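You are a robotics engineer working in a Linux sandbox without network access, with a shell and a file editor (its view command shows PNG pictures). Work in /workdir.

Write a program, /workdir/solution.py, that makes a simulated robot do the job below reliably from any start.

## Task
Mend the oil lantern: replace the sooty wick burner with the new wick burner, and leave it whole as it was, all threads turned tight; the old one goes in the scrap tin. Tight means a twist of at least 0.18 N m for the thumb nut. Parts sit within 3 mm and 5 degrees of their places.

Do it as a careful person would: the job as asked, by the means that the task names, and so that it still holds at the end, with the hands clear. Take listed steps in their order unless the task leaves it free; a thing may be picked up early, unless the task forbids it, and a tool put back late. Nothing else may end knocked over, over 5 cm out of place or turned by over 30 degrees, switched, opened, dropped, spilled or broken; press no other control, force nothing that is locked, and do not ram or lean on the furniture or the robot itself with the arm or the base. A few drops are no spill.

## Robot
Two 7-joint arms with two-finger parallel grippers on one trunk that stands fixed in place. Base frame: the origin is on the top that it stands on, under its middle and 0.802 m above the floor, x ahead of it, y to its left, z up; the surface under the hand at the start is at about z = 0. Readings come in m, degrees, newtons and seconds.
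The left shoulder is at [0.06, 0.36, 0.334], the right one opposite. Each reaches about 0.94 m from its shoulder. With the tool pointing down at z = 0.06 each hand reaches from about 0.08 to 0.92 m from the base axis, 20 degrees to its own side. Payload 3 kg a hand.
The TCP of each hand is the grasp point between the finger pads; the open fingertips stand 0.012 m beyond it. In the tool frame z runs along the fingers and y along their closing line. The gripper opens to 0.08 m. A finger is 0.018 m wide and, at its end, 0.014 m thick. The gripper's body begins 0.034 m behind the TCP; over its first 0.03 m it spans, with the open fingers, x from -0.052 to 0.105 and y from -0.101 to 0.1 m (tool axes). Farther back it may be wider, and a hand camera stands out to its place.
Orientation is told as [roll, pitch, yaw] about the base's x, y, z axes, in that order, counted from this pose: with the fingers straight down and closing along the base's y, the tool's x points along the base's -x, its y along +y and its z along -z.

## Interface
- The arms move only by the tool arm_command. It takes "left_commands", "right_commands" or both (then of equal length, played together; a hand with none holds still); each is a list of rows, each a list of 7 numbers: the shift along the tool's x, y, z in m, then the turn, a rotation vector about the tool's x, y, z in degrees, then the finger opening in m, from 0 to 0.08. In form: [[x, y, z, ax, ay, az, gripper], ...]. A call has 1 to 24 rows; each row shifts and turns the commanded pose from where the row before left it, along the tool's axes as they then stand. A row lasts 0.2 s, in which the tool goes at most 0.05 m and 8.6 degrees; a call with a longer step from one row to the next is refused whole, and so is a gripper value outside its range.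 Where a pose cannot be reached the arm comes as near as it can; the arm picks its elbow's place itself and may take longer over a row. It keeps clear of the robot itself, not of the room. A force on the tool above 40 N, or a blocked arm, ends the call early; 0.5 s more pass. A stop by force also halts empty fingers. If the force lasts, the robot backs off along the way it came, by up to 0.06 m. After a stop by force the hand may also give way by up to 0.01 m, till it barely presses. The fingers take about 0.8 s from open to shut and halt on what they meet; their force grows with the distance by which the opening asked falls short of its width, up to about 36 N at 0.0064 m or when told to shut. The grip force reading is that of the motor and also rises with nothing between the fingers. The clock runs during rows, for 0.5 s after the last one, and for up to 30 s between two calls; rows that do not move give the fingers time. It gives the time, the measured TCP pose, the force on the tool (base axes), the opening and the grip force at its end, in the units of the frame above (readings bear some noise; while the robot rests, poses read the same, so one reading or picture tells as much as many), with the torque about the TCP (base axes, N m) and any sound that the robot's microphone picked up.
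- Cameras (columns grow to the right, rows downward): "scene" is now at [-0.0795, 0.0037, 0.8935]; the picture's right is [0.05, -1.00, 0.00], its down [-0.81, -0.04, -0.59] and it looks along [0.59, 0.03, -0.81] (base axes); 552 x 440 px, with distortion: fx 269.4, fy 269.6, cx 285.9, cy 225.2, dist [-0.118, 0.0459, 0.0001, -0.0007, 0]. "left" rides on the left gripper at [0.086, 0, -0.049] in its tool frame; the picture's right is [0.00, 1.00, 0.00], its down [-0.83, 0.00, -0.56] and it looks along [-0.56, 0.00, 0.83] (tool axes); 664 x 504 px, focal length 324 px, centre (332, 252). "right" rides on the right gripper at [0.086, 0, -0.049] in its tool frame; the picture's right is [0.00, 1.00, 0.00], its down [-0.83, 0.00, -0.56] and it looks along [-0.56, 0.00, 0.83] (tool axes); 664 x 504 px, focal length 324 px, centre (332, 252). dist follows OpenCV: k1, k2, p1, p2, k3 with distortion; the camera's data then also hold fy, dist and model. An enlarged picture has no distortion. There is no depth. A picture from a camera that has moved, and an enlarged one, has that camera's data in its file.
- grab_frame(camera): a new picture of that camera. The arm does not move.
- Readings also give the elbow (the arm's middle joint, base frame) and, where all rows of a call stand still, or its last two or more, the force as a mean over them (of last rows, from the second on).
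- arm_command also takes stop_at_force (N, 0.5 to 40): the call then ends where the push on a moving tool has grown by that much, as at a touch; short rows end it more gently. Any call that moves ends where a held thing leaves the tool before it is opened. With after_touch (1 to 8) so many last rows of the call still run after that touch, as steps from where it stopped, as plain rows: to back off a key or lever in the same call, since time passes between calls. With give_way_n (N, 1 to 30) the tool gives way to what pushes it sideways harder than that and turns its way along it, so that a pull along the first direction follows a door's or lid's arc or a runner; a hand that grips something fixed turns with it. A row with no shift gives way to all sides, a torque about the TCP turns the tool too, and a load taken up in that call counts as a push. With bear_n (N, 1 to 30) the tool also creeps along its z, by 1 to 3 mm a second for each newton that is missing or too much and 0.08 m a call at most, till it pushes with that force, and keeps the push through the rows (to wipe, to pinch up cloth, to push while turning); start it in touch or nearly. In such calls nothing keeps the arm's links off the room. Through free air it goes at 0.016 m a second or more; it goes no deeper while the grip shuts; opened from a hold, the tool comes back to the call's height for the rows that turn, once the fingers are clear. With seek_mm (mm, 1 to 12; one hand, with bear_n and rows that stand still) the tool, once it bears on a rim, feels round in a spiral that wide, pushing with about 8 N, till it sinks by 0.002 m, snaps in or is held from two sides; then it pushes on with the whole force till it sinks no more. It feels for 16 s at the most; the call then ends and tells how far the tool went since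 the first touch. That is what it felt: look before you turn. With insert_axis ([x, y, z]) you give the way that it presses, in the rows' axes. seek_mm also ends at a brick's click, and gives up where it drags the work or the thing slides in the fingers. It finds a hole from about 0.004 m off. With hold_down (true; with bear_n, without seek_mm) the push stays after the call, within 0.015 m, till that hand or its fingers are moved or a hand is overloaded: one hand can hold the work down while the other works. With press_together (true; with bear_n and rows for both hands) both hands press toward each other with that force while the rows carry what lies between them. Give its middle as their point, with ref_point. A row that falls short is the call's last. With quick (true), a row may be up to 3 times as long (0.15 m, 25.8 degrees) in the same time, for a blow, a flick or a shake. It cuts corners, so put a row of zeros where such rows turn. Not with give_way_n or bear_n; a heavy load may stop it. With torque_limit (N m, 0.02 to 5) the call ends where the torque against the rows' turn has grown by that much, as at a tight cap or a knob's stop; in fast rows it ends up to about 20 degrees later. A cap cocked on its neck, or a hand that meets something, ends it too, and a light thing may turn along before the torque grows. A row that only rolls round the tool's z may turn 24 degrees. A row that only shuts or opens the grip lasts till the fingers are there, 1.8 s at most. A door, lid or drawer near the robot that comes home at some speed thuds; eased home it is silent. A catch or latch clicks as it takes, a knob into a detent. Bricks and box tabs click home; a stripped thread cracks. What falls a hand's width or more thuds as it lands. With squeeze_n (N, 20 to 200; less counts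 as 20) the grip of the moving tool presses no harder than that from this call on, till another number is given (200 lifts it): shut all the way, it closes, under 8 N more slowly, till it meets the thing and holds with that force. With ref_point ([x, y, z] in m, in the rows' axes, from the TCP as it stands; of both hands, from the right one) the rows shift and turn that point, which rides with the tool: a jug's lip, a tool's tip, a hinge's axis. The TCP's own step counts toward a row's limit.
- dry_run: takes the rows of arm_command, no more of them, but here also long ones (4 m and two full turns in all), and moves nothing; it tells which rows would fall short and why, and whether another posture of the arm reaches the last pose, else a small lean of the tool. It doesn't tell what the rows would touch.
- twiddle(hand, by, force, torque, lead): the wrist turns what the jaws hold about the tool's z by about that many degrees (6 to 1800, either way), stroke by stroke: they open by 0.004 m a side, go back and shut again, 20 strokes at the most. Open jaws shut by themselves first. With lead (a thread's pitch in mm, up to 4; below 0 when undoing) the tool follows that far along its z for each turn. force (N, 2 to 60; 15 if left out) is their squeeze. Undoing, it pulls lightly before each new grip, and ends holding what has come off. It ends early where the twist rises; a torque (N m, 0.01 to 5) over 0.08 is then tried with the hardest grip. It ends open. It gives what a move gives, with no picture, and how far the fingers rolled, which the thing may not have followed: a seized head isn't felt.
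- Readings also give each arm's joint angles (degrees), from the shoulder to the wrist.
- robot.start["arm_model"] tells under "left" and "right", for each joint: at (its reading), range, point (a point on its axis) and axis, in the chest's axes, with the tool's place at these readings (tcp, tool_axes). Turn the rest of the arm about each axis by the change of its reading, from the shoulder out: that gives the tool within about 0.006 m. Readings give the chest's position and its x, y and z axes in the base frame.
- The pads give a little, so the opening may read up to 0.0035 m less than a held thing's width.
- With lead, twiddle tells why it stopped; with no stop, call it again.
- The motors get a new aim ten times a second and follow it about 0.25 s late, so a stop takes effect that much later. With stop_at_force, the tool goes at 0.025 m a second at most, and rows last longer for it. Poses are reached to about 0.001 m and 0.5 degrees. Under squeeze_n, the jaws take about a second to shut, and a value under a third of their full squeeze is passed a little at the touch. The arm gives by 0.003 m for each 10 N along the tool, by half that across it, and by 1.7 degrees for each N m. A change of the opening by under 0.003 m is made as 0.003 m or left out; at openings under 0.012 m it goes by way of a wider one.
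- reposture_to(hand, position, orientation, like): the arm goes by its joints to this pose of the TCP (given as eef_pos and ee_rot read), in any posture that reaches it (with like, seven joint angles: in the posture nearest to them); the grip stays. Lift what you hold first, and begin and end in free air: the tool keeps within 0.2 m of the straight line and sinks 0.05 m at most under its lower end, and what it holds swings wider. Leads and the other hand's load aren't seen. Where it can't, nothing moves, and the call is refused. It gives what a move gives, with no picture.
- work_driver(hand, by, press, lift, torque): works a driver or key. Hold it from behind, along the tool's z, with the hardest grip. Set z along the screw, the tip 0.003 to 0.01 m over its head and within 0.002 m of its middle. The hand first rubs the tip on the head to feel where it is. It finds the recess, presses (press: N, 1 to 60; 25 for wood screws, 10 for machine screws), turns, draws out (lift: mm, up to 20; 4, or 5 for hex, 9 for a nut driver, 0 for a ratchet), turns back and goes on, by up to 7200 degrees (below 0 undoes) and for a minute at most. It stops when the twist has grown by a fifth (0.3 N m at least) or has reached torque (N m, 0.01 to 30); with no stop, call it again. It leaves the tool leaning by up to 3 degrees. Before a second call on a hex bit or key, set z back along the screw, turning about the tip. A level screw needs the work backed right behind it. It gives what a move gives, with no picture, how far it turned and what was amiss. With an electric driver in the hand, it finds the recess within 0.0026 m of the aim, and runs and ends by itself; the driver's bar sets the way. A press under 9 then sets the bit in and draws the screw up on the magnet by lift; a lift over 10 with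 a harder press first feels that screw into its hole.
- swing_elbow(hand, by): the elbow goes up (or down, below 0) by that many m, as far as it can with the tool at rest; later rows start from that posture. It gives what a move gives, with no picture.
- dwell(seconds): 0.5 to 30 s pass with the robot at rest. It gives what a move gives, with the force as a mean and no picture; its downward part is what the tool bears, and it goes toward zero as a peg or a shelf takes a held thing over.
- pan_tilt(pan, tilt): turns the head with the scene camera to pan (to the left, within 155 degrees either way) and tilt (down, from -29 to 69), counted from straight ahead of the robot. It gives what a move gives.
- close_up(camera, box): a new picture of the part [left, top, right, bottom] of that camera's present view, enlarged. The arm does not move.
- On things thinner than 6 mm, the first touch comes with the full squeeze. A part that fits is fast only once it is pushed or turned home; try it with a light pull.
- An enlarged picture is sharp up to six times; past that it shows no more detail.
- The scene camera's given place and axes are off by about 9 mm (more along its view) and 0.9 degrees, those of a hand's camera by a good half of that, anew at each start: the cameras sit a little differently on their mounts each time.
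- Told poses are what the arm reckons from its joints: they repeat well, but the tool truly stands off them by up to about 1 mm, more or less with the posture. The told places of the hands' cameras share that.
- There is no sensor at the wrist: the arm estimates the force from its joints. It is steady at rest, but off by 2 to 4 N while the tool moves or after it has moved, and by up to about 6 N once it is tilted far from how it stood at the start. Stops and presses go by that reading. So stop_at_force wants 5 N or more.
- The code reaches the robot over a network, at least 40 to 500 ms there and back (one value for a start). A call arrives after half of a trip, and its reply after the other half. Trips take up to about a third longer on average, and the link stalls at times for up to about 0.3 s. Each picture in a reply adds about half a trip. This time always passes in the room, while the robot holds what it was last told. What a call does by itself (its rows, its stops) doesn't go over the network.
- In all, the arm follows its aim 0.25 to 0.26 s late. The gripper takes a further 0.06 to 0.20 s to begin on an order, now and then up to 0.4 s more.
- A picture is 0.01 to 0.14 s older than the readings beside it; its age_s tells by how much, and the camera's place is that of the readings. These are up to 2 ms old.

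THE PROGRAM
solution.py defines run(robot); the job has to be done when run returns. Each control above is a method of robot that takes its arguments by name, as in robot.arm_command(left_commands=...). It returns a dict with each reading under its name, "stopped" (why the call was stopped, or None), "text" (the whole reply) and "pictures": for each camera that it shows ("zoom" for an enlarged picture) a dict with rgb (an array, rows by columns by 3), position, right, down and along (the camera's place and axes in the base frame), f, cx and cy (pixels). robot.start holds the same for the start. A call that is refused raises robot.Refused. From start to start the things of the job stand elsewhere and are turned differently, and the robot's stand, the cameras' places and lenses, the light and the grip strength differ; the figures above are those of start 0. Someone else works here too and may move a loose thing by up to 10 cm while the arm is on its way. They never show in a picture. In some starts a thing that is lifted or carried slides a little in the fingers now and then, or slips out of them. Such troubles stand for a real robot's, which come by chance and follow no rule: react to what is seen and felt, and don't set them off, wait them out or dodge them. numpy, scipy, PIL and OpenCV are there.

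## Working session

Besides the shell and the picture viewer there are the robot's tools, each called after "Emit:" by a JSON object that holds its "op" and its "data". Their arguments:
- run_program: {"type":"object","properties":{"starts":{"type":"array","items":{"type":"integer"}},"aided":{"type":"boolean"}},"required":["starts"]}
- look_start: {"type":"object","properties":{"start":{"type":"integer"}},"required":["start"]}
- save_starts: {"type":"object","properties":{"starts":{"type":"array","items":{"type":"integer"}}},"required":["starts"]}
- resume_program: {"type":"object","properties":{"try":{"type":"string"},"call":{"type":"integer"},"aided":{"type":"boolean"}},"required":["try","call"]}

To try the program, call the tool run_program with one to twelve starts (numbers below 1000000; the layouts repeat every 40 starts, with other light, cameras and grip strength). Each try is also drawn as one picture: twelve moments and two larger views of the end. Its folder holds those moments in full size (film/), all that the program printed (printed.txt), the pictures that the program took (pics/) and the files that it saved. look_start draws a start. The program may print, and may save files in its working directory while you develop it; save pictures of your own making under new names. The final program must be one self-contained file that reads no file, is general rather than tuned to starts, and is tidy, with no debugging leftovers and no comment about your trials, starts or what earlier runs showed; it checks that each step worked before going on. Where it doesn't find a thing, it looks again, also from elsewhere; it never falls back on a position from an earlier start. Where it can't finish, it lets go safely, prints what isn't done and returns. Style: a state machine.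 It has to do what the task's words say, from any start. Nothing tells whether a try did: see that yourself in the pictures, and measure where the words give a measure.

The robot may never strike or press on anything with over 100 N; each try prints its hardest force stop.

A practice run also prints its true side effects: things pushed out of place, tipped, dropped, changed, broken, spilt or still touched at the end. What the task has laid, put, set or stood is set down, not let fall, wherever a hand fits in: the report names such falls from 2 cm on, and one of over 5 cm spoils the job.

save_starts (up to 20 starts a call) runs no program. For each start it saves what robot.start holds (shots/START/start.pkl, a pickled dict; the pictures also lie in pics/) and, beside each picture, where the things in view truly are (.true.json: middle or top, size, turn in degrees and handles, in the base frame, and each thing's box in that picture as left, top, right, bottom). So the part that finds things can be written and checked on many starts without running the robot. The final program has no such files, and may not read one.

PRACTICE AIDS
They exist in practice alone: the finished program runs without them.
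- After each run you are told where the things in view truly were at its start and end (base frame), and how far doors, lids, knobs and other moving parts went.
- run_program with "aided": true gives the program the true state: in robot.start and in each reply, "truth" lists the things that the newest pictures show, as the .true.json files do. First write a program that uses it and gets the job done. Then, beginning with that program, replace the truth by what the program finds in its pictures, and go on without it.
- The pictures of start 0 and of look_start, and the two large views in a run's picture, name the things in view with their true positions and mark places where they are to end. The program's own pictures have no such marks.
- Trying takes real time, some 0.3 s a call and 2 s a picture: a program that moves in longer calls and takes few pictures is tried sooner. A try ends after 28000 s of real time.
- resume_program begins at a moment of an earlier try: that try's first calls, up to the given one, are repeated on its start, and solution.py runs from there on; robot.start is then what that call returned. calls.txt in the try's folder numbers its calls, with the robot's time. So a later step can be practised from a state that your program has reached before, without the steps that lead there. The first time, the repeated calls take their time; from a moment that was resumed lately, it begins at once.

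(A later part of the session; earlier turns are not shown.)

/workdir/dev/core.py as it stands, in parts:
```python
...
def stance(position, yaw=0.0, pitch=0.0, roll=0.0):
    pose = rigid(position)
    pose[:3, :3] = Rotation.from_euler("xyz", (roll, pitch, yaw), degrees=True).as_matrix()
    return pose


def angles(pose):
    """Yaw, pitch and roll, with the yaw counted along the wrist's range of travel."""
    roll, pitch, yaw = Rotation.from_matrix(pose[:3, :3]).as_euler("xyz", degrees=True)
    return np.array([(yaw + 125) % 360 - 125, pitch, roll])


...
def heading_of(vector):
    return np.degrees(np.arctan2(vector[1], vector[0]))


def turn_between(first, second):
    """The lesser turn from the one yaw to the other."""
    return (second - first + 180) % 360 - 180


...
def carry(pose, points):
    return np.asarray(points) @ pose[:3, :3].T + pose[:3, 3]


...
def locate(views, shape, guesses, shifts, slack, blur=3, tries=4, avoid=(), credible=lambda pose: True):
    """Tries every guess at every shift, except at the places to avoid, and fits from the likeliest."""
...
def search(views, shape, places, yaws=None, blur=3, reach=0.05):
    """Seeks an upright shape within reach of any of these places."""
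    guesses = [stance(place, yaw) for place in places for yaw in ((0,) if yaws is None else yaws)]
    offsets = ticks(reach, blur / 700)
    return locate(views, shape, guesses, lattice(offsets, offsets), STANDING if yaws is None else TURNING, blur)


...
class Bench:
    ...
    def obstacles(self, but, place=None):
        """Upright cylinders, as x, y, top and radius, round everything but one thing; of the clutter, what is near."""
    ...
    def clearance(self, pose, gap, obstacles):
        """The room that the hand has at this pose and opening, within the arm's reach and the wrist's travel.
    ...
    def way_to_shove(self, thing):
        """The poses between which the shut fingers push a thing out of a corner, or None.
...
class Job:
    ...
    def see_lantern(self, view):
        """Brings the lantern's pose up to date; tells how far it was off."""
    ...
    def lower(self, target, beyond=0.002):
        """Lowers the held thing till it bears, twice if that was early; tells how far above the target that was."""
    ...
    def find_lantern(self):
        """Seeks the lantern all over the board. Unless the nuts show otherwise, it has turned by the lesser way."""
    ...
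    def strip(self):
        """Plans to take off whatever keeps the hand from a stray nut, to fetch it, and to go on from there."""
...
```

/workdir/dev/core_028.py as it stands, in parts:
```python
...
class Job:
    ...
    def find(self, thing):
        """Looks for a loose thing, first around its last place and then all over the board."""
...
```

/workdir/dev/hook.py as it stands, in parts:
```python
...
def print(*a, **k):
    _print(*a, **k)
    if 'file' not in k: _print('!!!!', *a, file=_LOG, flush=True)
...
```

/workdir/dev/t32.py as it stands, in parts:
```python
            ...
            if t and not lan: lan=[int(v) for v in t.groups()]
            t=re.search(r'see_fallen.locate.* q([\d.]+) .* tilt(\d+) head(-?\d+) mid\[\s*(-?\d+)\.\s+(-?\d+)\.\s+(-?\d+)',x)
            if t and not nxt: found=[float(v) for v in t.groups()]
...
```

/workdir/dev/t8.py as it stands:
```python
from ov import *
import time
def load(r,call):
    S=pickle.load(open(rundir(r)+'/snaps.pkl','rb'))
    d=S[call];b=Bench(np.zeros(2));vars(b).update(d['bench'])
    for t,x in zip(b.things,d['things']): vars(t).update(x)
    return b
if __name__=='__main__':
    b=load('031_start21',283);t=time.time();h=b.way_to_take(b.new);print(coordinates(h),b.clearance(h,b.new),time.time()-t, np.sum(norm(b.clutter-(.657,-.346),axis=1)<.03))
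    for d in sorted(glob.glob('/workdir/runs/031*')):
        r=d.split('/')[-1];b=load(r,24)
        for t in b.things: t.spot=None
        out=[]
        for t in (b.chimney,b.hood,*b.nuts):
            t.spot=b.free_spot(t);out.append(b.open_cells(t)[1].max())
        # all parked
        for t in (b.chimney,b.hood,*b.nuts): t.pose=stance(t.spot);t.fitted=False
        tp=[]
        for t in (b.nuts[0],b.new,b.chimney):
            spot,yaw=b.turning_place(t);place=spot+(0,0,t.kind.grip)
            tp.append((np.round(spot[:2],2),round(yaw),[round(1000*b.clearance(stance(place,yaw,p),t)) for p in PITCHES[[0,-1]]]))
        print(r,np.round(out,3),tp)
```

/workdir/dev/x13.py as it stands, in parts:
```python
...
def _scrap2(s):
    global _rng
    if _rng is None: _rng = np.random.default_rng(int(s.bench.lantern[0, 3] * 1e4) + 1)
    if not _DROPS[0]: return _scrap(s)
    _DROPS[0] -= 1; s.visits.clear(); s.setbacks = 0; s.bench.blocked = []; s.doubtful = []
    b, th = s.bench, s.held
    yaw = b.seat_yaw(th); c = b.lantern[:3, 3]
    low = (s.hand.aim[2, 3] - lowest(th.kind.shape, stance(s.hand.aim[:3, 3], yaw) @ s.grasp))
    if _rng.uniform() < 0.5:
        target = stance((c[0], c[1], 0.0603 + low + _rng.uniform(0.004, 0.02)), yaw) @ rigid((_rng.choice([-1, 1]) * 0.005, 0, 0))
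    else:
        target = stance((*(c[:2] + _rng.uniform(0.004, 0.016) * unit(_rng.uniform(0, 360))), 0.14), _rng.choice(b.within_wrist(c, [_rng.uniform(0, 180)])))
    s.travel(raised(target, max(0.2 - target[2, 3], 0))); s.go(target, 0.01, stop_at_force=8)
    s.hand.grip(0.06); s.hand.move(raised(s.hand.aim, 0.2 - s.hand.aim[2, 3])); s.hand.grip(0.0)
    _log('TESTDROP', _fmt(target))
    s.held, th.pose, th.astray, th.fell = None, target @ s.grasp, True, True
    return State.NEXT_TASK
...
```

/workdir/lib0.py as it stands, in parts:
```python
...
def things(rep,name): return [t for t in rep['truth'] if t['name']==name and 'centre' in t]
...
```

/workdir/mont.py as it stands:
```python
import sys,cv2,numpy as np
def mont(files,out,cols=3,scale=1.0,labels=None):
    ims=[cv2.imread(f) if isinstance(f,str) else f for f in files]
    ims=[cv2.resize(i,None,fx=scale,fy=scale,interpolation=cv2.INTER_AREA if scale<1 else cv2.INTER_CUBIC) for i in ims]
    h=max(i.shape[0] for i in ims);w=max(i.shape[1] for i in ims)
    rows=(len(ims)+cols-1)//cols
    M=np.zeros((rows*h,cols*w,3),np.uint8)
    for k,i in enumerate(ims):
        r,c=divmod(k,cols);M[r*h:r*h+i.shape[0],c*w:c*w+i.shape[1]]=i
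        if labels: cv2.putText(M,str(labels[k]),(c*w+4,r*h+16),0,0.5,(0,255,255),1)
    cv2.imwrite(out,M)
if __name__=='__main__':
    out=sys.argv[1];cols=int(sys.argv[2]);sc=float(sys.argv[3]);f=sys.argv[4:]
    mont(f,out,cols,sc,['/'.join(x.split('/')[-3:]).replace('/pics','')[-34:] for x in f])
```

Emit:
{"op": "run_program", "data": {"starts": [104,105,107,110,113,118], "aided": true}}

```text
start 104: the program ran to its end; ended at 1479 s after 569 calls; force stops 0; side effects: none; picture: runs/059_start104/film.png
truly, at the start (base frame, m): lantern base middle [0.735, -0.226, 0.088], turned 56.0 degrees; new wick burner middle [0.575, -0.33, 0.033], turned 126.0 degrees; glass chimney middle [0.735, -0.226, 0.1], turned 56.0 degrees; lantern hood middle [0.735, -0.226, 0.17], turned 56.0 degrees; thumb nut middle [0.706, -0.269, 0.163], turned 56.0 degrees; thumb nut middle [0.764, -0.183, 0.163], turned 56.0 degrees; sooty wick burner middle [0.735, -0.226, 0.073], turned 56.0 degrees; scrap tin top [0.654, 0.143, 0.014], turned 90.0 degrees; scrap tin middle [0.654, 0.143, 0.025], turned 90.0 degrees; lantern leaflet middle [0.31, -0.171, 0.133], turned 95.0 degrees
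truly, at the end (base frame, m): lantern base middle [0.743, -0.223, 0.088], turned 58.0 degrees; new wick burner middle [0.575, -0.33, 0.033], turned 126.0 degrees; glass chimney middle [0.546, -0.178, 0.06], turned 55.0 degrees; lantern hood middle [0.607, -0.467, 0.029], turned 79.0 degrees; thumb nut middle [0.768, -0.416, 0.018], turned 51.0 degrees; thumb nut middle [0.726, -0.026, 0.018], turned 69.0 degrees; sooty wick burner middle [0.658, 0.145, 0.037], turned 67.0 degrees; scrap tin top [0.654, 0.143, 0.014], turned 90.0 degrees; lantern leaflet middle [0.31, -0.171, 0.133], turned 95.0 degrees

start 105: the program ran to its end; ended at 1793 s after 677 calls; force stops 0; side effects: lantern worn on the floor; picture: runs/059_start105/film.png
truly, at the start (base frame, m): lantern base middle [0.73, -0.161, 0.088], turned 61.0 degrees; new wick burner middle [0.606, -0.161, 0.033], turned 168.0 degrees; glass chimney middle [0.73, -0.161, 0.1], turned 61.0 degrees; lantern hood middle [0.73, -0.161, 0.17], turned 61.0 degrees; thumb nut middle [0.705, -0.207, 0.163], turned 61.0 degrees; thumb nut middle [0.755, -0.116, 0.163], turned 61.0 degrees; sooty wick burner middle [0.73, -0.161, 0.073], turned 61.0 degrees; scrap tin top [0.642, 0.228, 0.014], turned 90.0 degrees; scrap tin middle [0.642, 0.228, 0.025], turned 90.0 degrees; grey work board middle [0.628, -0.102, 0.01], turned 90.0 degrees; lantern leaflet middle [0.314, -0.171, 0.133], turned 86.0 degrees
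truly, at the end (base frame, m): lantern base middle [0.727, -0.157, 0.088], turned 64.0 degrees; new wick burner middle [0.606, -0.16, 0.033], turned 168.0 degrees; glass chimney middle [0.643, 0.019, 0.06], turned 68.0 degrees; lantern hood middle [0.565, -0.291, 0.029], turned 98.0 degrees; thumb nut middle [0.534, -0.132, 0.018], turned 83.0 degrees; thumb nut middle [0.735, -0.353, 0.018], turned 13.0 degrees; sooty wick burner middle [1.42, -1.047, -0.786], turned 88.0 degrees; scrap tin top [0.642, 0.228, 0.014], turned 90.0 degrees; lantern leaflet middle [0.314, -0.171, 0.133], turned 86.0 degrees
SCRAP: the hand was stopped on its way
HUNT: cannot find the sooty burner
HUNT: cannot find the sooty burner
HUNT: cannot find the sooty burner
HUNT: cannot find the sooty burner
HUNT: cannot find the sooty burner
HUNT: cannot find the sooty burner
HUNT: cannot find the sooty burner
HUNT: cannot find the sooty burner
HUNT: cannot find the sooty burner
HUNT: cannot find the sooty burner
HUNT: cannot find the sooty burner
HUNT: cannot find the sooty burner
HUNT: cannot find the sooty burner
HUNT: cannot find the sooty burner
HUNT: cannot find the sooty burner
HUNT: cannot find the sooty burner
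Not done: scrap the sooty burner.
Not done: fit the new burner.
Not done: fit the chimney.
Not done: fit the hood.
Not done: fit the first thumb nut.
Not done: fit the second thumb nut.

start 107: the program ran to its end; ended at 1368 s after 513 calls; force stops 0; side effects: lantern worn was dropped, not set down; picture: runs/059_start107/film.png
truly, at the start (base frame, m): lantern base middle [0.537, -0.085, 0.088], turned 50.0 degrees; new wick burner middle [0.642, -0.42, 0.033], turned 125.0 degrees; glass chimney middle [0.537, -0.085, 0.1], turned 50.0 degrees; lantern hood middle [0.537, -0.085, 0.17], turned 50.0 degrees; thumb nut middle [0.504, -0.125, 0.163], turned 50.0 degrees; thumb nut middle [0.57, -0.045, 0.163], turned 50.0 degrees; sooty wick burner middle [0.537, -0.085, 0.073], turned 50.0 degrees; scrap tin top [0.593, 0.168, 0.014], turned 90.0 degrees; lantern leaflet middle [0.27, -0.117, 0.133], turned 90.0 degrees; scrap tin middle [0.593, 0.168, 0.025], turned 90.0 degrees
truly, at the end (base frame, m): lantern base middle [0.537, -0.079, 0.088], turned 57.0 degrees; new wick burner middle [0.642, -0.42, 0.033], turned 125.0 degrees; glass chimney middle [0.498, -0.273, 0.06], turned 46.0 degrees; lantern hood middle [0.657, -0.233, 0.029], turned 102.0 degrees; thumb nut middle [0.675, 0.047, 0.018], turned 130.0 degrees; thumb nut middle [0.568, -0.413, 0.018], turned 47.0 degrees; sooty wick burner middle [0.379, -0.101, 0.015], turned 0.0 degrees; scrap tin top [0.593, 0.168, 0.014], turned 90.0 degrees; lantern leaflet middle [0.27, -0.117, 0.133], turned 90.0 degrees
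SHOVE: there is no room to get at the sooty burner
SHOVE: there is no room to get at the sooty burner
SHOVE: there is no room to get at the sooty burner
SHOVE: there is no room to get at the sooty burner
SHOVE: there is no room to get at the sooty burner
SHOVE: there is no room to get at the sooty burner
SHOVE: there is no room to get at the sooty burner
SHOVE: there is no room to get at the sooty burner
SHOVE: there is no room to get at the sooty burner
SHOVE: there is no room to get at the sooty burner
SHOVE: there is no room to get at the sooty burner
SHOVE: there is no room to get at the sooty burner
SHOVE: there is no room to get at the sooty burner
Not done: scrap the sooty burner.
Not done: fit the new burner.
Not done: fit the chimney.
Not done: fit the hood.
Not done: fit the first thumb nut.
Not done: fit the second thumb nut.

start 110: the program ran to its end; ended at 2286 s after 860 calls; force stops 0; side effects: none; picture: runs/059_start110/film.png
truly, at the start (base frame, m): lantern base middle [0.7, -0.098, 0.088], turned 54.0 degrees; new wick burner middle [0.713, -0.38, 0.033], turned 47.0 degrees; glass chimney middle [0.7, -0.098, 0.1], turned 54.0 degrees; lantern hood middle [0.7, -0.098, 0.17], turned 54.0 degrees; thumb nut middle [0.669, -0.139, 0.163], turned 54.0 degrees; thumb nut middle [0.73, -0.056, 0.163], turned 54.0 degrees; sooty wick burner middle [0.7, -0.098, 0.073], turned 54.0 degrees; scrap tin top [0.654, 0.221, 0.014], turned 90.0 degrees; scrap tin middle [0.654, 0.221, 0.025], turned 90.0 degrees; grey work board middle [0.639, -0.109, 0.01], turned 90.0 degrees
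truly, at the end (base frame, m): lantern base middle [0.706, -0.093, 0.088], turned 57.0 degrees; new wick burner middle [0.713, -0.379, 0.033], turned 47.0 degrees; glass chimney middle [0.543, -0.209, 0.06], turned 52.0 degrees; lantern hood middle [0.554, 0.041, 0.029], turned 129.0 degrees; thumb nut middle [0.763, -0.28, 0.018], turned 61.0 degrees; thumb nut middle [0.642, -0.409, 0.018], turned -130.0 degrees; sooty wick burner middle [0.726, -0.081, 0.073], turned 2.0 degrees; scrap tin top [0.654, 0.221, 0.014], turned 90.0 degrees
Not done: scrap the sooty burner.
Not done: fit the new burner.
Not done: fit the chimney.
Not done: fit the hood.
Not done: fit the first thumb nut.
Not done: fit the second thumb nut.

start 113: the program ran to its end; ended at 1266 s after 447 calls; force stops 0; side effects: lantern worn was dropped, not set down; picture: runs/059_start113/film.png
truly, at the start (base frame, m): lantern base middle [0.588, -0.058, 0.088], turned 114.0 degrees; new wick burner middle [0.675, -0.228, 0.033], turned 34.0 degrees; glass chimney middle [0.588, -0.058, 0.1], turned 114.0 degrees; lantern hood middle [0.588, -0.058, 0.17], turned 114.0 degrees; thumb nut middle [0.609, -0.105, 0.163], turned 114.0 degrees; thumb nut middle [0.567, -0.01, 0.163], turned 114.0 degrees; sooty wick burner middle [0.588, -0.058, 0.073], turned 114.0 degrees; scrap tin top [0.648, 0.193, 0.014], turned 91.0 degrees; scrap tin middle [0.648, 0.193, 0.025], turned 91.0 degrees; lantern leaflet middle [0.291, -0.101, 0.133], turned 97.0 degrees; grey work board middle [0.637, -0.137, 0.01], turned 91.0 degrees
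truly, at the end (base frame, m): lantern base middle [0.582, -0.054, 0.088], turned 118.0 degrees; new wick burner middle [0.675, -0.228, 0.033], turned 34.0 degrees; glass chimney middle [0.545, -0.309, 0.06], turned 40.0 degrees; lantern hood middle [0.637, -0.439, 0.029], turned 82.0 degrees; thumb nut middle [0.753, -0.157, 0.018], turned 72.0 degrees; thumb nut middle [0.765, -0.226, 0.018], turned -172.0 degrees; sooty wick burner middle [0.418, -0.02, 0.019], turned -166.0 degrees; scrap tin top [0.648, 0.193, 0.014], turned 91.0 degrees; lantern leaflet middle [0.291, -0.101, 0.133], turned 97.0 degrees
SHOVE: there is no room to get at the sooty burner
SHOVE: there is no room to get at the sooty burner
SHOVE: there is no room to get at the sooty burner
SHOVE: there is no room to get at the sooty burner
SHOVE: there is no room to get at the sooty burner
SHOVE: there is no room to get at the sooty burner
SHOVE: there is no room to get at the sooty burner
SHOVE: there is no room to get at the sooty burner
SHOVE: there is no room to get at the sooty burner
SHOVE: there is no room to get at the sooty burner
SHOVE: there is no room to get at the sooty burner
SHOVE: there is no room to get at the sooty burner
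SHOVE: there is no room to get at the sooty burner
SHOVE: there is no room to get at the sooty burner
SHOVE: there is no room to get at the sooty burner
SHOVE: there is no room to get at the sooty burner
Not done: scrap the sooty burner.
Not done: fit the new burner.
Not done: fit the chimney.
Not done: fit the hood.
Not done: fit the first thumb nut.
Not done: fit the second thumb nut.

start 118: the program ran to its end; ended at 1081 s after 404 calls; force stops 0; side effects: lantern worn was dropped, not set down; picture: runs/059_start118/film.png
truly, at the start (base frame, m): lantern base middle [0.63, -0.039, 0.088], turned 133.0 degrees; new wick burner middle [0.777, -0.262, 0.033], turned -111.0 degrees; glass chimney middle [0.63, -0.039, 0.1], turned 133.0 degrees; lantern hood middle [0.63, -0.039, 0.17], turned 133.0 degrees; thumb nut middle [0.666, -0.077, 0.163], turned 133.0 degrees; thumb nut middle [0.595, -0.001, 0.163], turned 133.0 degrees; sooty wick burner middle [0.63, -0.039, 0.073], turned 133.0 degrees; scrap tin top [0.65, 0.226, 0.014], turned 91.0 degrees; grey work board middle [0.639, -0.104, 0.01], turned 91.0 degrees; scrap tin middle [0.65, 0.226, 0.025], turned 91.0 degrees; lantern leaflet middle [0.304, -0.159, 0.133], turned 89.0 degrees
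truly, at the end (base frame, m): lantern base middle [0.626, -0.041, 0.088], turned 134.0 degrees; new wick burner middle [0.777, -0.262, 0.033], turned -111.0 degrees; glass chimney middle [0.568, -0.224, 0.06], turned 160.0 degrees; lantern hood middle [0.59, -0.384, 0.029], turned 87.0 degrees; thumb nut middle [0.542, 0.136, 0.018], turned 111.0 degrees; thumb nut middle [0.766, -0.171, 0.018], turned 140.0 degrees; sooty wick burner middle [0.429, -0.249, 0.015], turned -26.0 degrees; scrap tin top [0.65, 0.226, 0.014], turned 91.0 degrees; lantern leaflet middle [0.304, -0.159, 0.133], turned 89.0 degrees
SHOVE: there is no room to get at the sooty burner
SHOVE: there is no room to get at the sooty burner
SHOVE: there is no room to get at the sooty burner
SHOVE: there is no room to get at the sooty burner
SHOVE: there is no room to get at the sooty burner
SHOVE: there is no room to get at the sooty burner
SHOVE: there is no room to get at the sooty burner
SHOVE: there is no room to get at the sooty burner
SHOVE: there is no room to get at the sooty burner
SHOVE: there is no room to get at the sooty burner
SHOVE: there is no room to get at the sooty burner
SHOVE: there is no room to get at the sooty burner
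SHOVE: there is no room to get at the sooty burner
SHOVE: there is no room to get at the sooty burner
SHOVE: there is no room to get at the sooty burner
SHOVE: there is no room to get at the sooty burner
Not done: scrap the sooty burner.
Not done: fit the new burner.
Not done: fit the chimney.
Not done: fit the hood.
Not done: fit the first thumb nut.
Not done: fit the second thumb nut.
```

```bash
cd /workdir/dev; cat > story.py <<'EOF'
# condensed story of runs: drops, sightings in the lantern's frame, recovery states
import glob,re,sys
from core import *
for f in sorted(glob.glob(f'/workdir/runs/{sys.argv[1]}*/log.txt')):
    out=[]; lan=(0,0,0); last=None
    for x in open(f):
        t=re.search(r'(?:find_lantern.search|<genexpr>.fit|see_lantern.fit) .* \((-?[\d.]+),(-?[\d.]+),10.0\) y(-?[\d.]+)',x)
        if t and not (last=='gen' and 'genexpr' in x): lan=[float(v) for v in t.groups()]
        last='gen' if 'genexpr' in x else None
        t=re.search(r'see_fallen.locate.* q([\d.]+) .* tilt(\d+) head(-?\d+) mid\[\s*(-?\d+)\.\s+(-?\d+)\.\s+(-?\d+)',x)
        if t:
            v=[float(a) for a in t.groups()]; p=carry(inv(stance((lan[0],lan[1],0),lan[2])),v[3:])
            out.append(f"({p[0]:.0f},{p[1]:.0f},{p[2]:.0f} t{v[1]:.0f} h{turn_between(lan[2],v[2]):.0f}{' q%.1f'%v[0] if v[0]<.5 else ''})")
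        elif x.startswith('TESTDROP'): out.append('\n  DROP')
        elif x.startswith('!!!!'): out.append('!'+x[5:].strip()[:42].replace('the ','')+'!')
        elif re.match('== (RETRIEVE|SHOVE|STRIP|STAND_UP|SCRAP|TAKE_OFF|PICK_UP|GIVE|PARK|FIT|UNSCREW|INSPECT)',x): w=x.split(); out.append(w[1][:5].lower()+'#'+w[-1])
    s=' '.join(out); s=s[s.find('\n'):] if '\n' in s else s
    print(f.split('/')[-2],'\n'.join(l[:int(sys.argv[2]) if len(sys.argv)>2 else 420] for l in s.split('\n')))
EOF
python3 story.py 059
```

```text
059_start104 
  DROP (6,-2,78 t16 h-18) retri#284 
  DROP (3,-26,74 t80 h-95) retri#305 
  DROP (2,8,77 t63 h73) retri#329 
  DROP (7,2,76 t72 h9) retri#350 
  DROP (-44,15,69 t64 h-77) retri#372 shove#372 (-38,18,69 t62 h-74) retri#401 shove#401 (-41,13,68 t77 h-97) retri#434 shove#434 (-41,13,68 t79 h-99) retri#462 shove#462 (-40,12,69 t67 h-93) retri#494 
  DROP (-4,-6,73 t92 h-87) retri#518 shove#518 (-0,43,73 t13 h-124) retri#545 scrap#552 (267,266,37 t1 h141)
059_start105 
  DROP (35,-20,174 t88 h76 q0.2) (431,97,20 t87 h86 q0.2) (448,85,16 t81 h-36 q0.2) !HUNT: cannot find sooty burner! (24,-28,176 t61 h86 q0.2) (381,76,19 t89 h58 q0.3) (392,81,28 t154 h-132 q0.2) !HUNT: cannot find sooty burner! (39,-21,172 t122 h-64 q0.2) (455,105,18 t76 h44 q0.3) (493,134,36 t178 h152 q0.2) !HUNT: cannot find sooty burner! (32,-29,176 t177 h50 q0.2) (33,-29,178 t2 h-90 q0.2) (-1,12,171 t88 h-148 q0
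059_start107 
  DROP (-5,6,78 t21 h128) retri#284 
  DROP (-5,24,74 t80 h95) retri#306 
  DROP (61,-17,169 t90 h82 q0.2) (-31,167,17 t86 h-148) (-31,168,16 t89 h-149) retri#341 shove#341 (-43,162,16 t90 h-147) retri#371 shove#371 (-73,141,16 t89 h-147) retri#399 shove#399 !SHOVE: there is no room to get at soot! (-73,141,16 t88 h-147) retri#406 shove#406 !SHOVE: there is no room to get at soot! (-74,141,16 t85 h-147) retri#413 shove#413 (-105,121,16 t88 h-147) retri#441 shove#441 !SHOVE: there is no roo
059_start110 
  DROP (-24,8,74 t81 h163) retri#290 shove#290 (-21,15,74 t80 h156) retri#322 shove#322 (-22,14,74 t79 h142) retri#351 
  DROP (-4,3,74 t88 h140) retri#373 
  DROP (26,-12,74 t85 h-67) retri#395 shove#395 (18,-20,75 t77 h-93) retri#428 shove#428 (23,-4,74 t92 h-95) retri#457 shove#457 (22,-9,74 t88 h-101) retri#484 shove#484 (23,-5,74 t92 h-98) retri#513 shove#513 (19,-17,74 t86 h-111) retri#540 shove#540 (22,1,74 t92 h-120) retri#570 shove#570 (21,-12,74 t90 h-104) retri#598 shove#598 (21,4,73 t99 h-115) retri#625 shove#625 (20,-2,73 t107 h-134) retri#657 shove#657 (21,
059_start113 
  DROP (-9,-7,75 t179 h-121) retri#280 
  DROP (7,-3,78 t26 h-19) retri#302 
  DROP (-1,-35,171 t98 h112 q0.2) (106,129,20 t68 h47) (107,129,20 t67 h47) retri#336 shove#336 !SHOVE: there is no room to get at soot! (106,129,19 t67 h47) retri#345 shove#345 !SHOVE: there is no room to get at soot! (106,129,20 t67 h47) retri#352 shove#352 !SHOVE: there is no room to get at soot! (106,129,20 t67 h47) retri#359 shove#359 !SHOVE: there is no room to get at soot! (106,129,19 t66 h47) retri#366 shove#
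059_start118 
  DROP (15,-48,172 t90 h6 q0.1) (-14,286,16 t114 h113) (-14,286,15 t122 h114) retri#297 shove#297 !SHOVE: there is no room to get at soot! (-14,286,15 t122 h115) retri#304 shove#304 !SHOVE: there is no room to get at soot! (-14,286,16 t122 h114) retri#311 shove#311 !SHOVE: there is no room to get at soot! (-14,286,16 t123 h114) retri#318 shove#318 !SHOVE: there is no room to get at soot! (-14,286,15 t122 h114) retri#
```

```bash
cd /workdir/dev; ls ../runs/059_start107/film | tail -4; python3 - <<'EOF'
import sys,glob,cv2
sys.path.insert(0,'/workdir')
from mont import mont
ims=[]
for r in ('107','113','118'):
    F=sorted(glob.glob(f'/workdir/runs/059_start{r}/film/*'))
    ims+= [cv2.imread(f) for f in F[-2:]]
print([i.shape for i in ims])
mont([cv2.resize(i,(800,600)) for i in ims],'/workdir/v/m1.png',2,1.0)
EOF
```

```text
08_819s.png
09_972s.png
10_1209s.png
11_1368s.png
[(400, 640, 3), (400, 640, 3), (400, 640, 3), (400, 640, 3), (400, 640, 3), (400, 640, 3)]
```

View /workdir/v/m1.png

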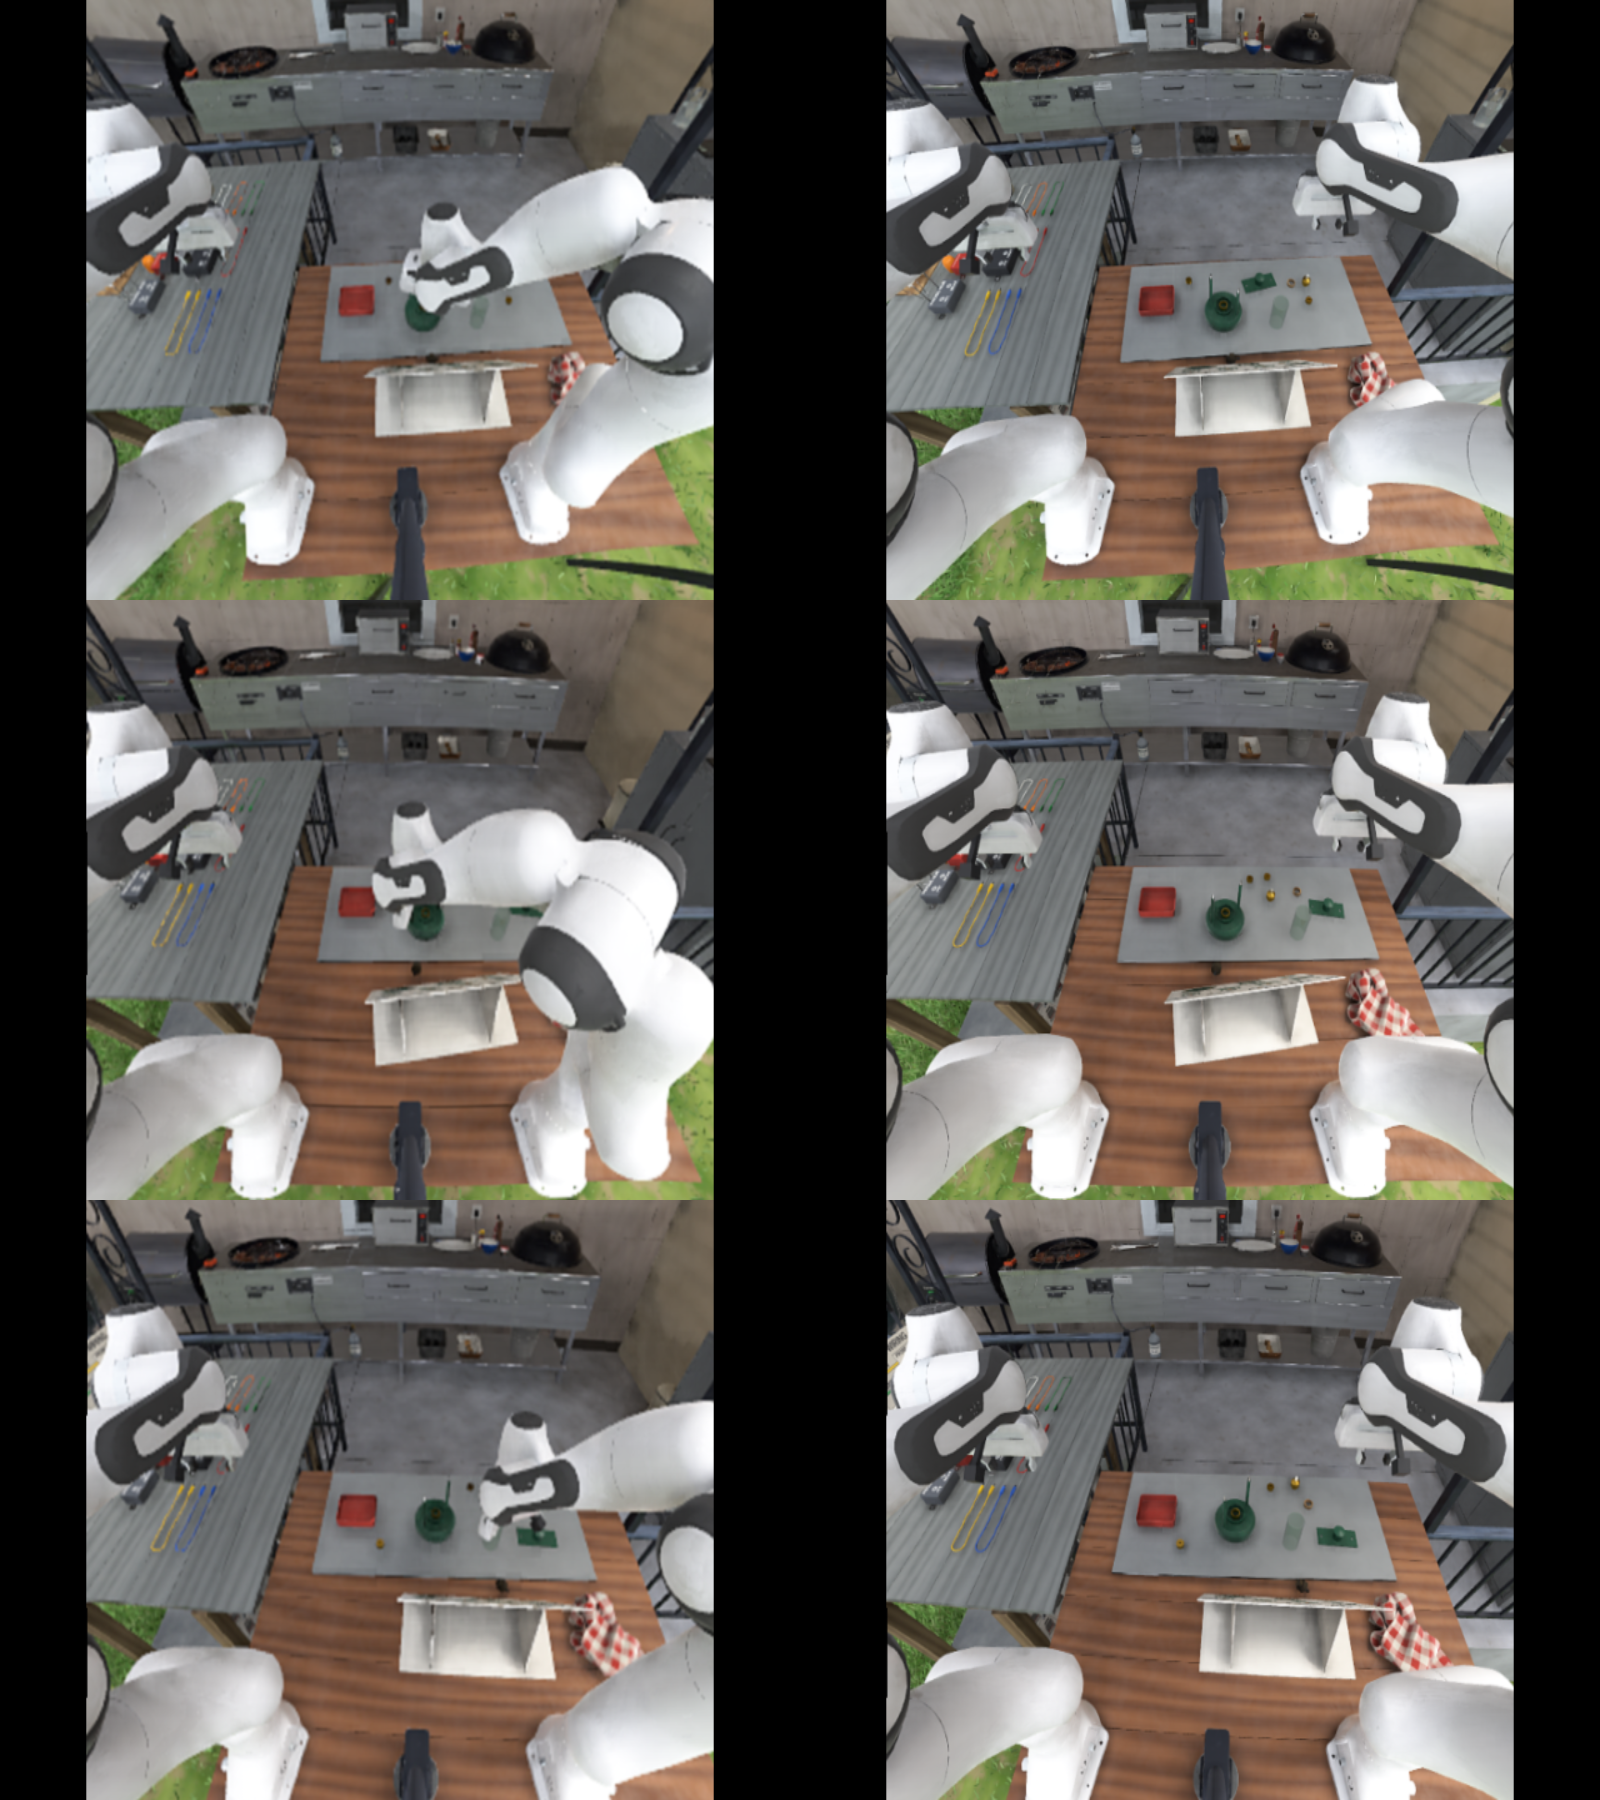

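```bash
cd /workdir; ls shots | wc -l; python3 - <<'EOF'
import glob,json,numpy as np
shown=False
for d in sorted(glob.glob('shots/*'),key=lambda s:int(s.split('/')[-1]))[:40]:
    T={}
    for f in glob.glob(d+'/pics/*.true.json'):
        j=json.load(open(f)); j=j if isinstance(j,list) else j.get('things',j)
        for t in j: T.setdefault(t['name'],t)
    if not shown: print(list(T)); print(T.get('lantern leaflet')); print(T.get('grey work board')); shown=True
    l,b=T.get('lantern leaflet'),T.get('grey work board')
    if l and b:
        bc=b.get('centre') or b.get('middle') or b.get('top'); lc=l.get('centre') or l.get('middle')
        print(d[6:],'board x %.3f edge %.3f yaw %.0f'%(bc[0],bc[0]-.185,b['yaw']),'leaflet',lc,l['yaw'],l.get('size'),'edge-leaflet %.3f'%(bc[0]-.185-lc[0]))
EOF
```

```text
40
['lantern base', 'new wick burner', 'glass chimney', 'lantern hood', 'thumb nut', 'sooty wick burner', 'scrap tin', 'lantern leaflet', 'tea towel']
{'name': 'lantern leaflet', 'centre': [0.286, -0.114, 0.133], 'size': [0.42, 0.193, 0.265], 'yaw': 102.0, 'tilt': 0, 'foot_top_z': [0.0, 0.265], 'box': [262, 257, 414, 327]}
None
1 board x 0.639 edge 0.454 yaw 89 leaflet [0.301, -0.24, 0.133] 98.0 [0.42, 0.193, 0.265] edge-leaflet 0.153
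2 board x 0.640 edge 0.455 yaw 90 leaflet [0.334, -0.122, 0.133] 88.0 [0.42, 0.193, 0.265] edge-leaflet 0.121
3 board x 0.635 edge 0.450 yaw 91 leaflet [0.299, -0.169, 0.133] 92.0 [0.42, 0.193, 0.265] edge-leaflet 0.151
5 board x 0.590 edge 0.405 yaw 90 leaflet [0.269, -0.105, 0.133] 87.0 [0.42, 0.193, 0.265] edge-leaflet 0.136
7 board x 0.640 edge 0.455 yaw 90 leaflet [0.298, -0.086, 0.133] 78.0 [0.42, 0.193, 0.265] edge-leaflet 0.157
8 board x 0.631 edge 0.446 yaw 90 leaflet [0.281, -0.119, 0.133] 99.0 [0.42, 0.193, 0.265] edge-leaflet 0.165
10 board x 0.641 edge 0.456 yaw 90 leaflet [0.32, -0.11, 0.133] 86.0 [0.42, 0.193, 0.265] edge-leaflet 0.136
11 board x 0.584 edge 0.399 yaw 90 leaflet [0.246, -0.088, 0.133] 89.0 [0.42, 0.193, 0.265] edge-leaflet 0.153
12 board x 0.636 edge 0.451 yaw 91 leaflet [0.293, -0.19, 0.133] 100.0 [0.42, 0.193, 0.265] edge-leaflet 0.158
13 board x 0.592 edge 0.407 yaw 90 leaflet [0.274, -0.144, 0.133] 84.0 [0.42, 0.193, 0.265] edge-leaflet 0.133
14 board x 0.634 edge 0.449 yaw 91 leaflet [0.298, -0.127, 0.133] 98.0 [0.42, 0.193, 0.265] edge-leaflet 0.151
15 board x 0.637 edge 0.452 yaw 90 leaflet [0.304, -0.06, 0.133] 93.0 [0.42, 0.193, 0.265] edge-leaflet 0.148
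16 board x 0.633 edge 0.448 yaw 89 leaflet [0.32, -0.242, 0.133] 92.0 [0.42, 0.193, 0.265] edge-leaflet 0.128
18 board x 0.584 edge 0.399 yaw 91 leaflet [0.261, -0.172, 0.133] 86.0 [0.42, 0.193, 0.265] edge-leaflet 0.138
19 board x 0.584 edge 0.399 yaw 91 leaflet [0.25, -0.131, 0.133] 97.0 [0.42, 0.193, 0.265] edge-leaflet 0.149
20 board x 0.640 edge 0.455 yaw 90 leaflet [0.314, -0.137, 0.133] 87.0 [0.42, 0.193, 0.265] edge-leaflet 0.141
22 board x 0.633 edge 0.448 yaw 90 leaflet [0.296, -0.174, 0.133] 92.0 [0.42, 0.193, 0.265] edge-leaflet 0.152
23 board x 0.631 edge 0.446 yaw 90 leaflet [0.292, -0.189, 0.133] 80.0 [0.42, 0.193, 0.265] edge-leaflet 0.154
25 board x 0.628 edge 0.443 yaw 90 leaflet [0.314, -0.171, 0.133] 86.0 [0.42, 0.193, 0.265] edge-leaflet 0.129
26 board x 0.584 edge 0.399 yaw 91 leaflet [0.263, -0.202, 0.133] 84.0 [0.42, 0.193, 0.265] edge-leaflet 0.136
27 board x 0.581 edge 0.396 yaw 90 leaflet [0.27, -0.117, 0.133] 90.0 [0.42, 0.193, 0.265] edge-leaflet 0.126
29 board x 0.639 edge 0.454 yaw 90 leaflet [0.29, -0.107, 0.133] 98.0 [0.42, 0.193, 0.265] edge-leaflet 0.164
32 board x 0.591 edge 0.406 yaw 90 leaflet [0.25, -0.13, 0.133] 93.0 [0.42, 0.193, 0.265] edge-leaflet 0.156
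33 board x 0.637 edge 0.452 yaw 91 leaflet [0.291, -0.101, 0.133] 97.0 [0.42, 0.193, 0.265] edge-leaflet 0.161
36 board x 0.588 edge 0.403 yaw 90 leaflet [0.275, -0.104, 0.133] 92.0 [0.42, 0.193, 0.265] edge-leaflet 0.128
39 board x 0.638 edge 0.453 yaw 90 leaflet [0.311, -0.084, 0.133] 90.0 [0.42, 0.193, 0.265] edge-leaflet 0.142
```

```bash
cd /workdir/dev; cat > t35.py <<'EOF'
from cases import *
import re
run=sys.argv[1]; S=pickle.load(open(glob.glob(f'/workdir/runs/{run}*')[0]+'/snaps.pkl','rb'))
for call,d in S.items():
    if d['state']!='shove' or (len(sys.argv)>2 and str(call) not in sys.argv[2:]): continue
    b=load(run,call); th=b.things[d['tasks'][0][0]]; L=inv(b.lantern); p=L@th.pose
    w=b.way_to_shove(th); txt='none'
    if w: s,e=L@w[0],L@w[1]; txt=f"way {heading_of((e-s)[:3,3]):.0f} push {norm((e-s)[:3,3])-.012:.3f} hand {angles(e).round()} from {(s[:3,3]*1000).round()} to {(e[:3,3]*1000).round()} room {1000*b.clearance(w[1],0.0,b.obstacles(th)):.0f}"
    print(call,(carry(p,(0,0,th.kind.height/2))*1000).round(),'head %.0f'%heading_of(p[:3,2]),txt,len(b.blocked),flush=True)
EOF
python3 t35.py 059_start110 290 322 395 428 457 484 513 540 570 598; python3 t35.py 059_start104; python3 ov.py 3 0.45 059_start110/p394,p456,p483 059_start104/p371,p433,p461 2>&1 | tail -1
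```

```text
290 [-24.   7.  64.] head 163 way 103 push 0.016 hand [-107.   45.    0.] from [-12. -45.  64.] to [-18. -18.  64.] room 1 0
322 [-21.  15.  64.] head 156 way -64 push 0.032 hand [-94. -33.   0.] from [-44.  63.  64.] to [-25.  23.  64.] room 2 0
395 [ 26. -12.  65.] head -67 way -67 push 0.016 hand [83. 45.  0.] from [ 4. 41. 65.] to [15. 15. 65.] room 3 0
428 [ 18. -21.  65.] head -94 way 86 push 0.024 hand [ -4. -15.  -0.] from [ 15. -73.  65.] to [ 17. -37.  65.] room 2 0
457 [23. -5. 64.] head -95 way -95 push 0.008 hand [55. 45.  0.] from [28. 52. 65.] to [27. 32. 65.] room 4 0
484 [ 22. -10.  64.] head -102 way 78 push 0.008 hand [18.  0.  0.] from [ 11. -63.  64.] to [ 15. -44.  64.] room 3 0
513 [23. -6. 64.] head -99 way -79 push 0.016 hand [71. 45.  0.] from [11. 52. 65.] to [17. 24. 65.] room 4 0
540 [ 18. -17.  64.] head -111 way 89 push 0.024 hand [ -1. -15.   0.] from [ 17. -70.  64.] to [ 18. -34.  64.] room 1 0
570 [22.  0. 64.] head -120 way -120 push 0.016 hand [-90. -33.   0.] from [51. 49. 65.] to [37. 25. 65.] room 2 0
598 [ 21. -13.  64.] head -104 way 96 push 0.024 hand [ 6. -7. -0.] from [ 26. -65.  65.] to [ 23. -29.  65.] room -1 0
372 [-44.  15.  59.] head -77 way 3 push 0.008 hand [-27. -33.   0.] from [-95.  13.  59.] to [-75.  14.  59.] room 3 0
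401 [-38.  18.  60.] head -74 way -34 push 0.024 hand [-64. -33.  -0.] from [-85.  49.  60.] to [-55.  29.  60.] room 4 0
434 [-41.  13.  58.] head -97 way -37 push 0.016 hand [-67. -33.   0.] from [-84.  45.  58.] to [-61.  28.  58.] room 6 0
462 [-41.  13.  58.] head -99 way -39 push 0.024 hand [-69. -33.   0.] from [-82.  47.  58.] to [-54.  24.  58.] room 1 0
518 [-3. -6. 63.] head -87 way 93 push 0.024 hand [3. 0. 0.] from [ -1. -59.  64.] to [ -3. -23.  64.] room -2 0
ValueError: 394 is not in list
```

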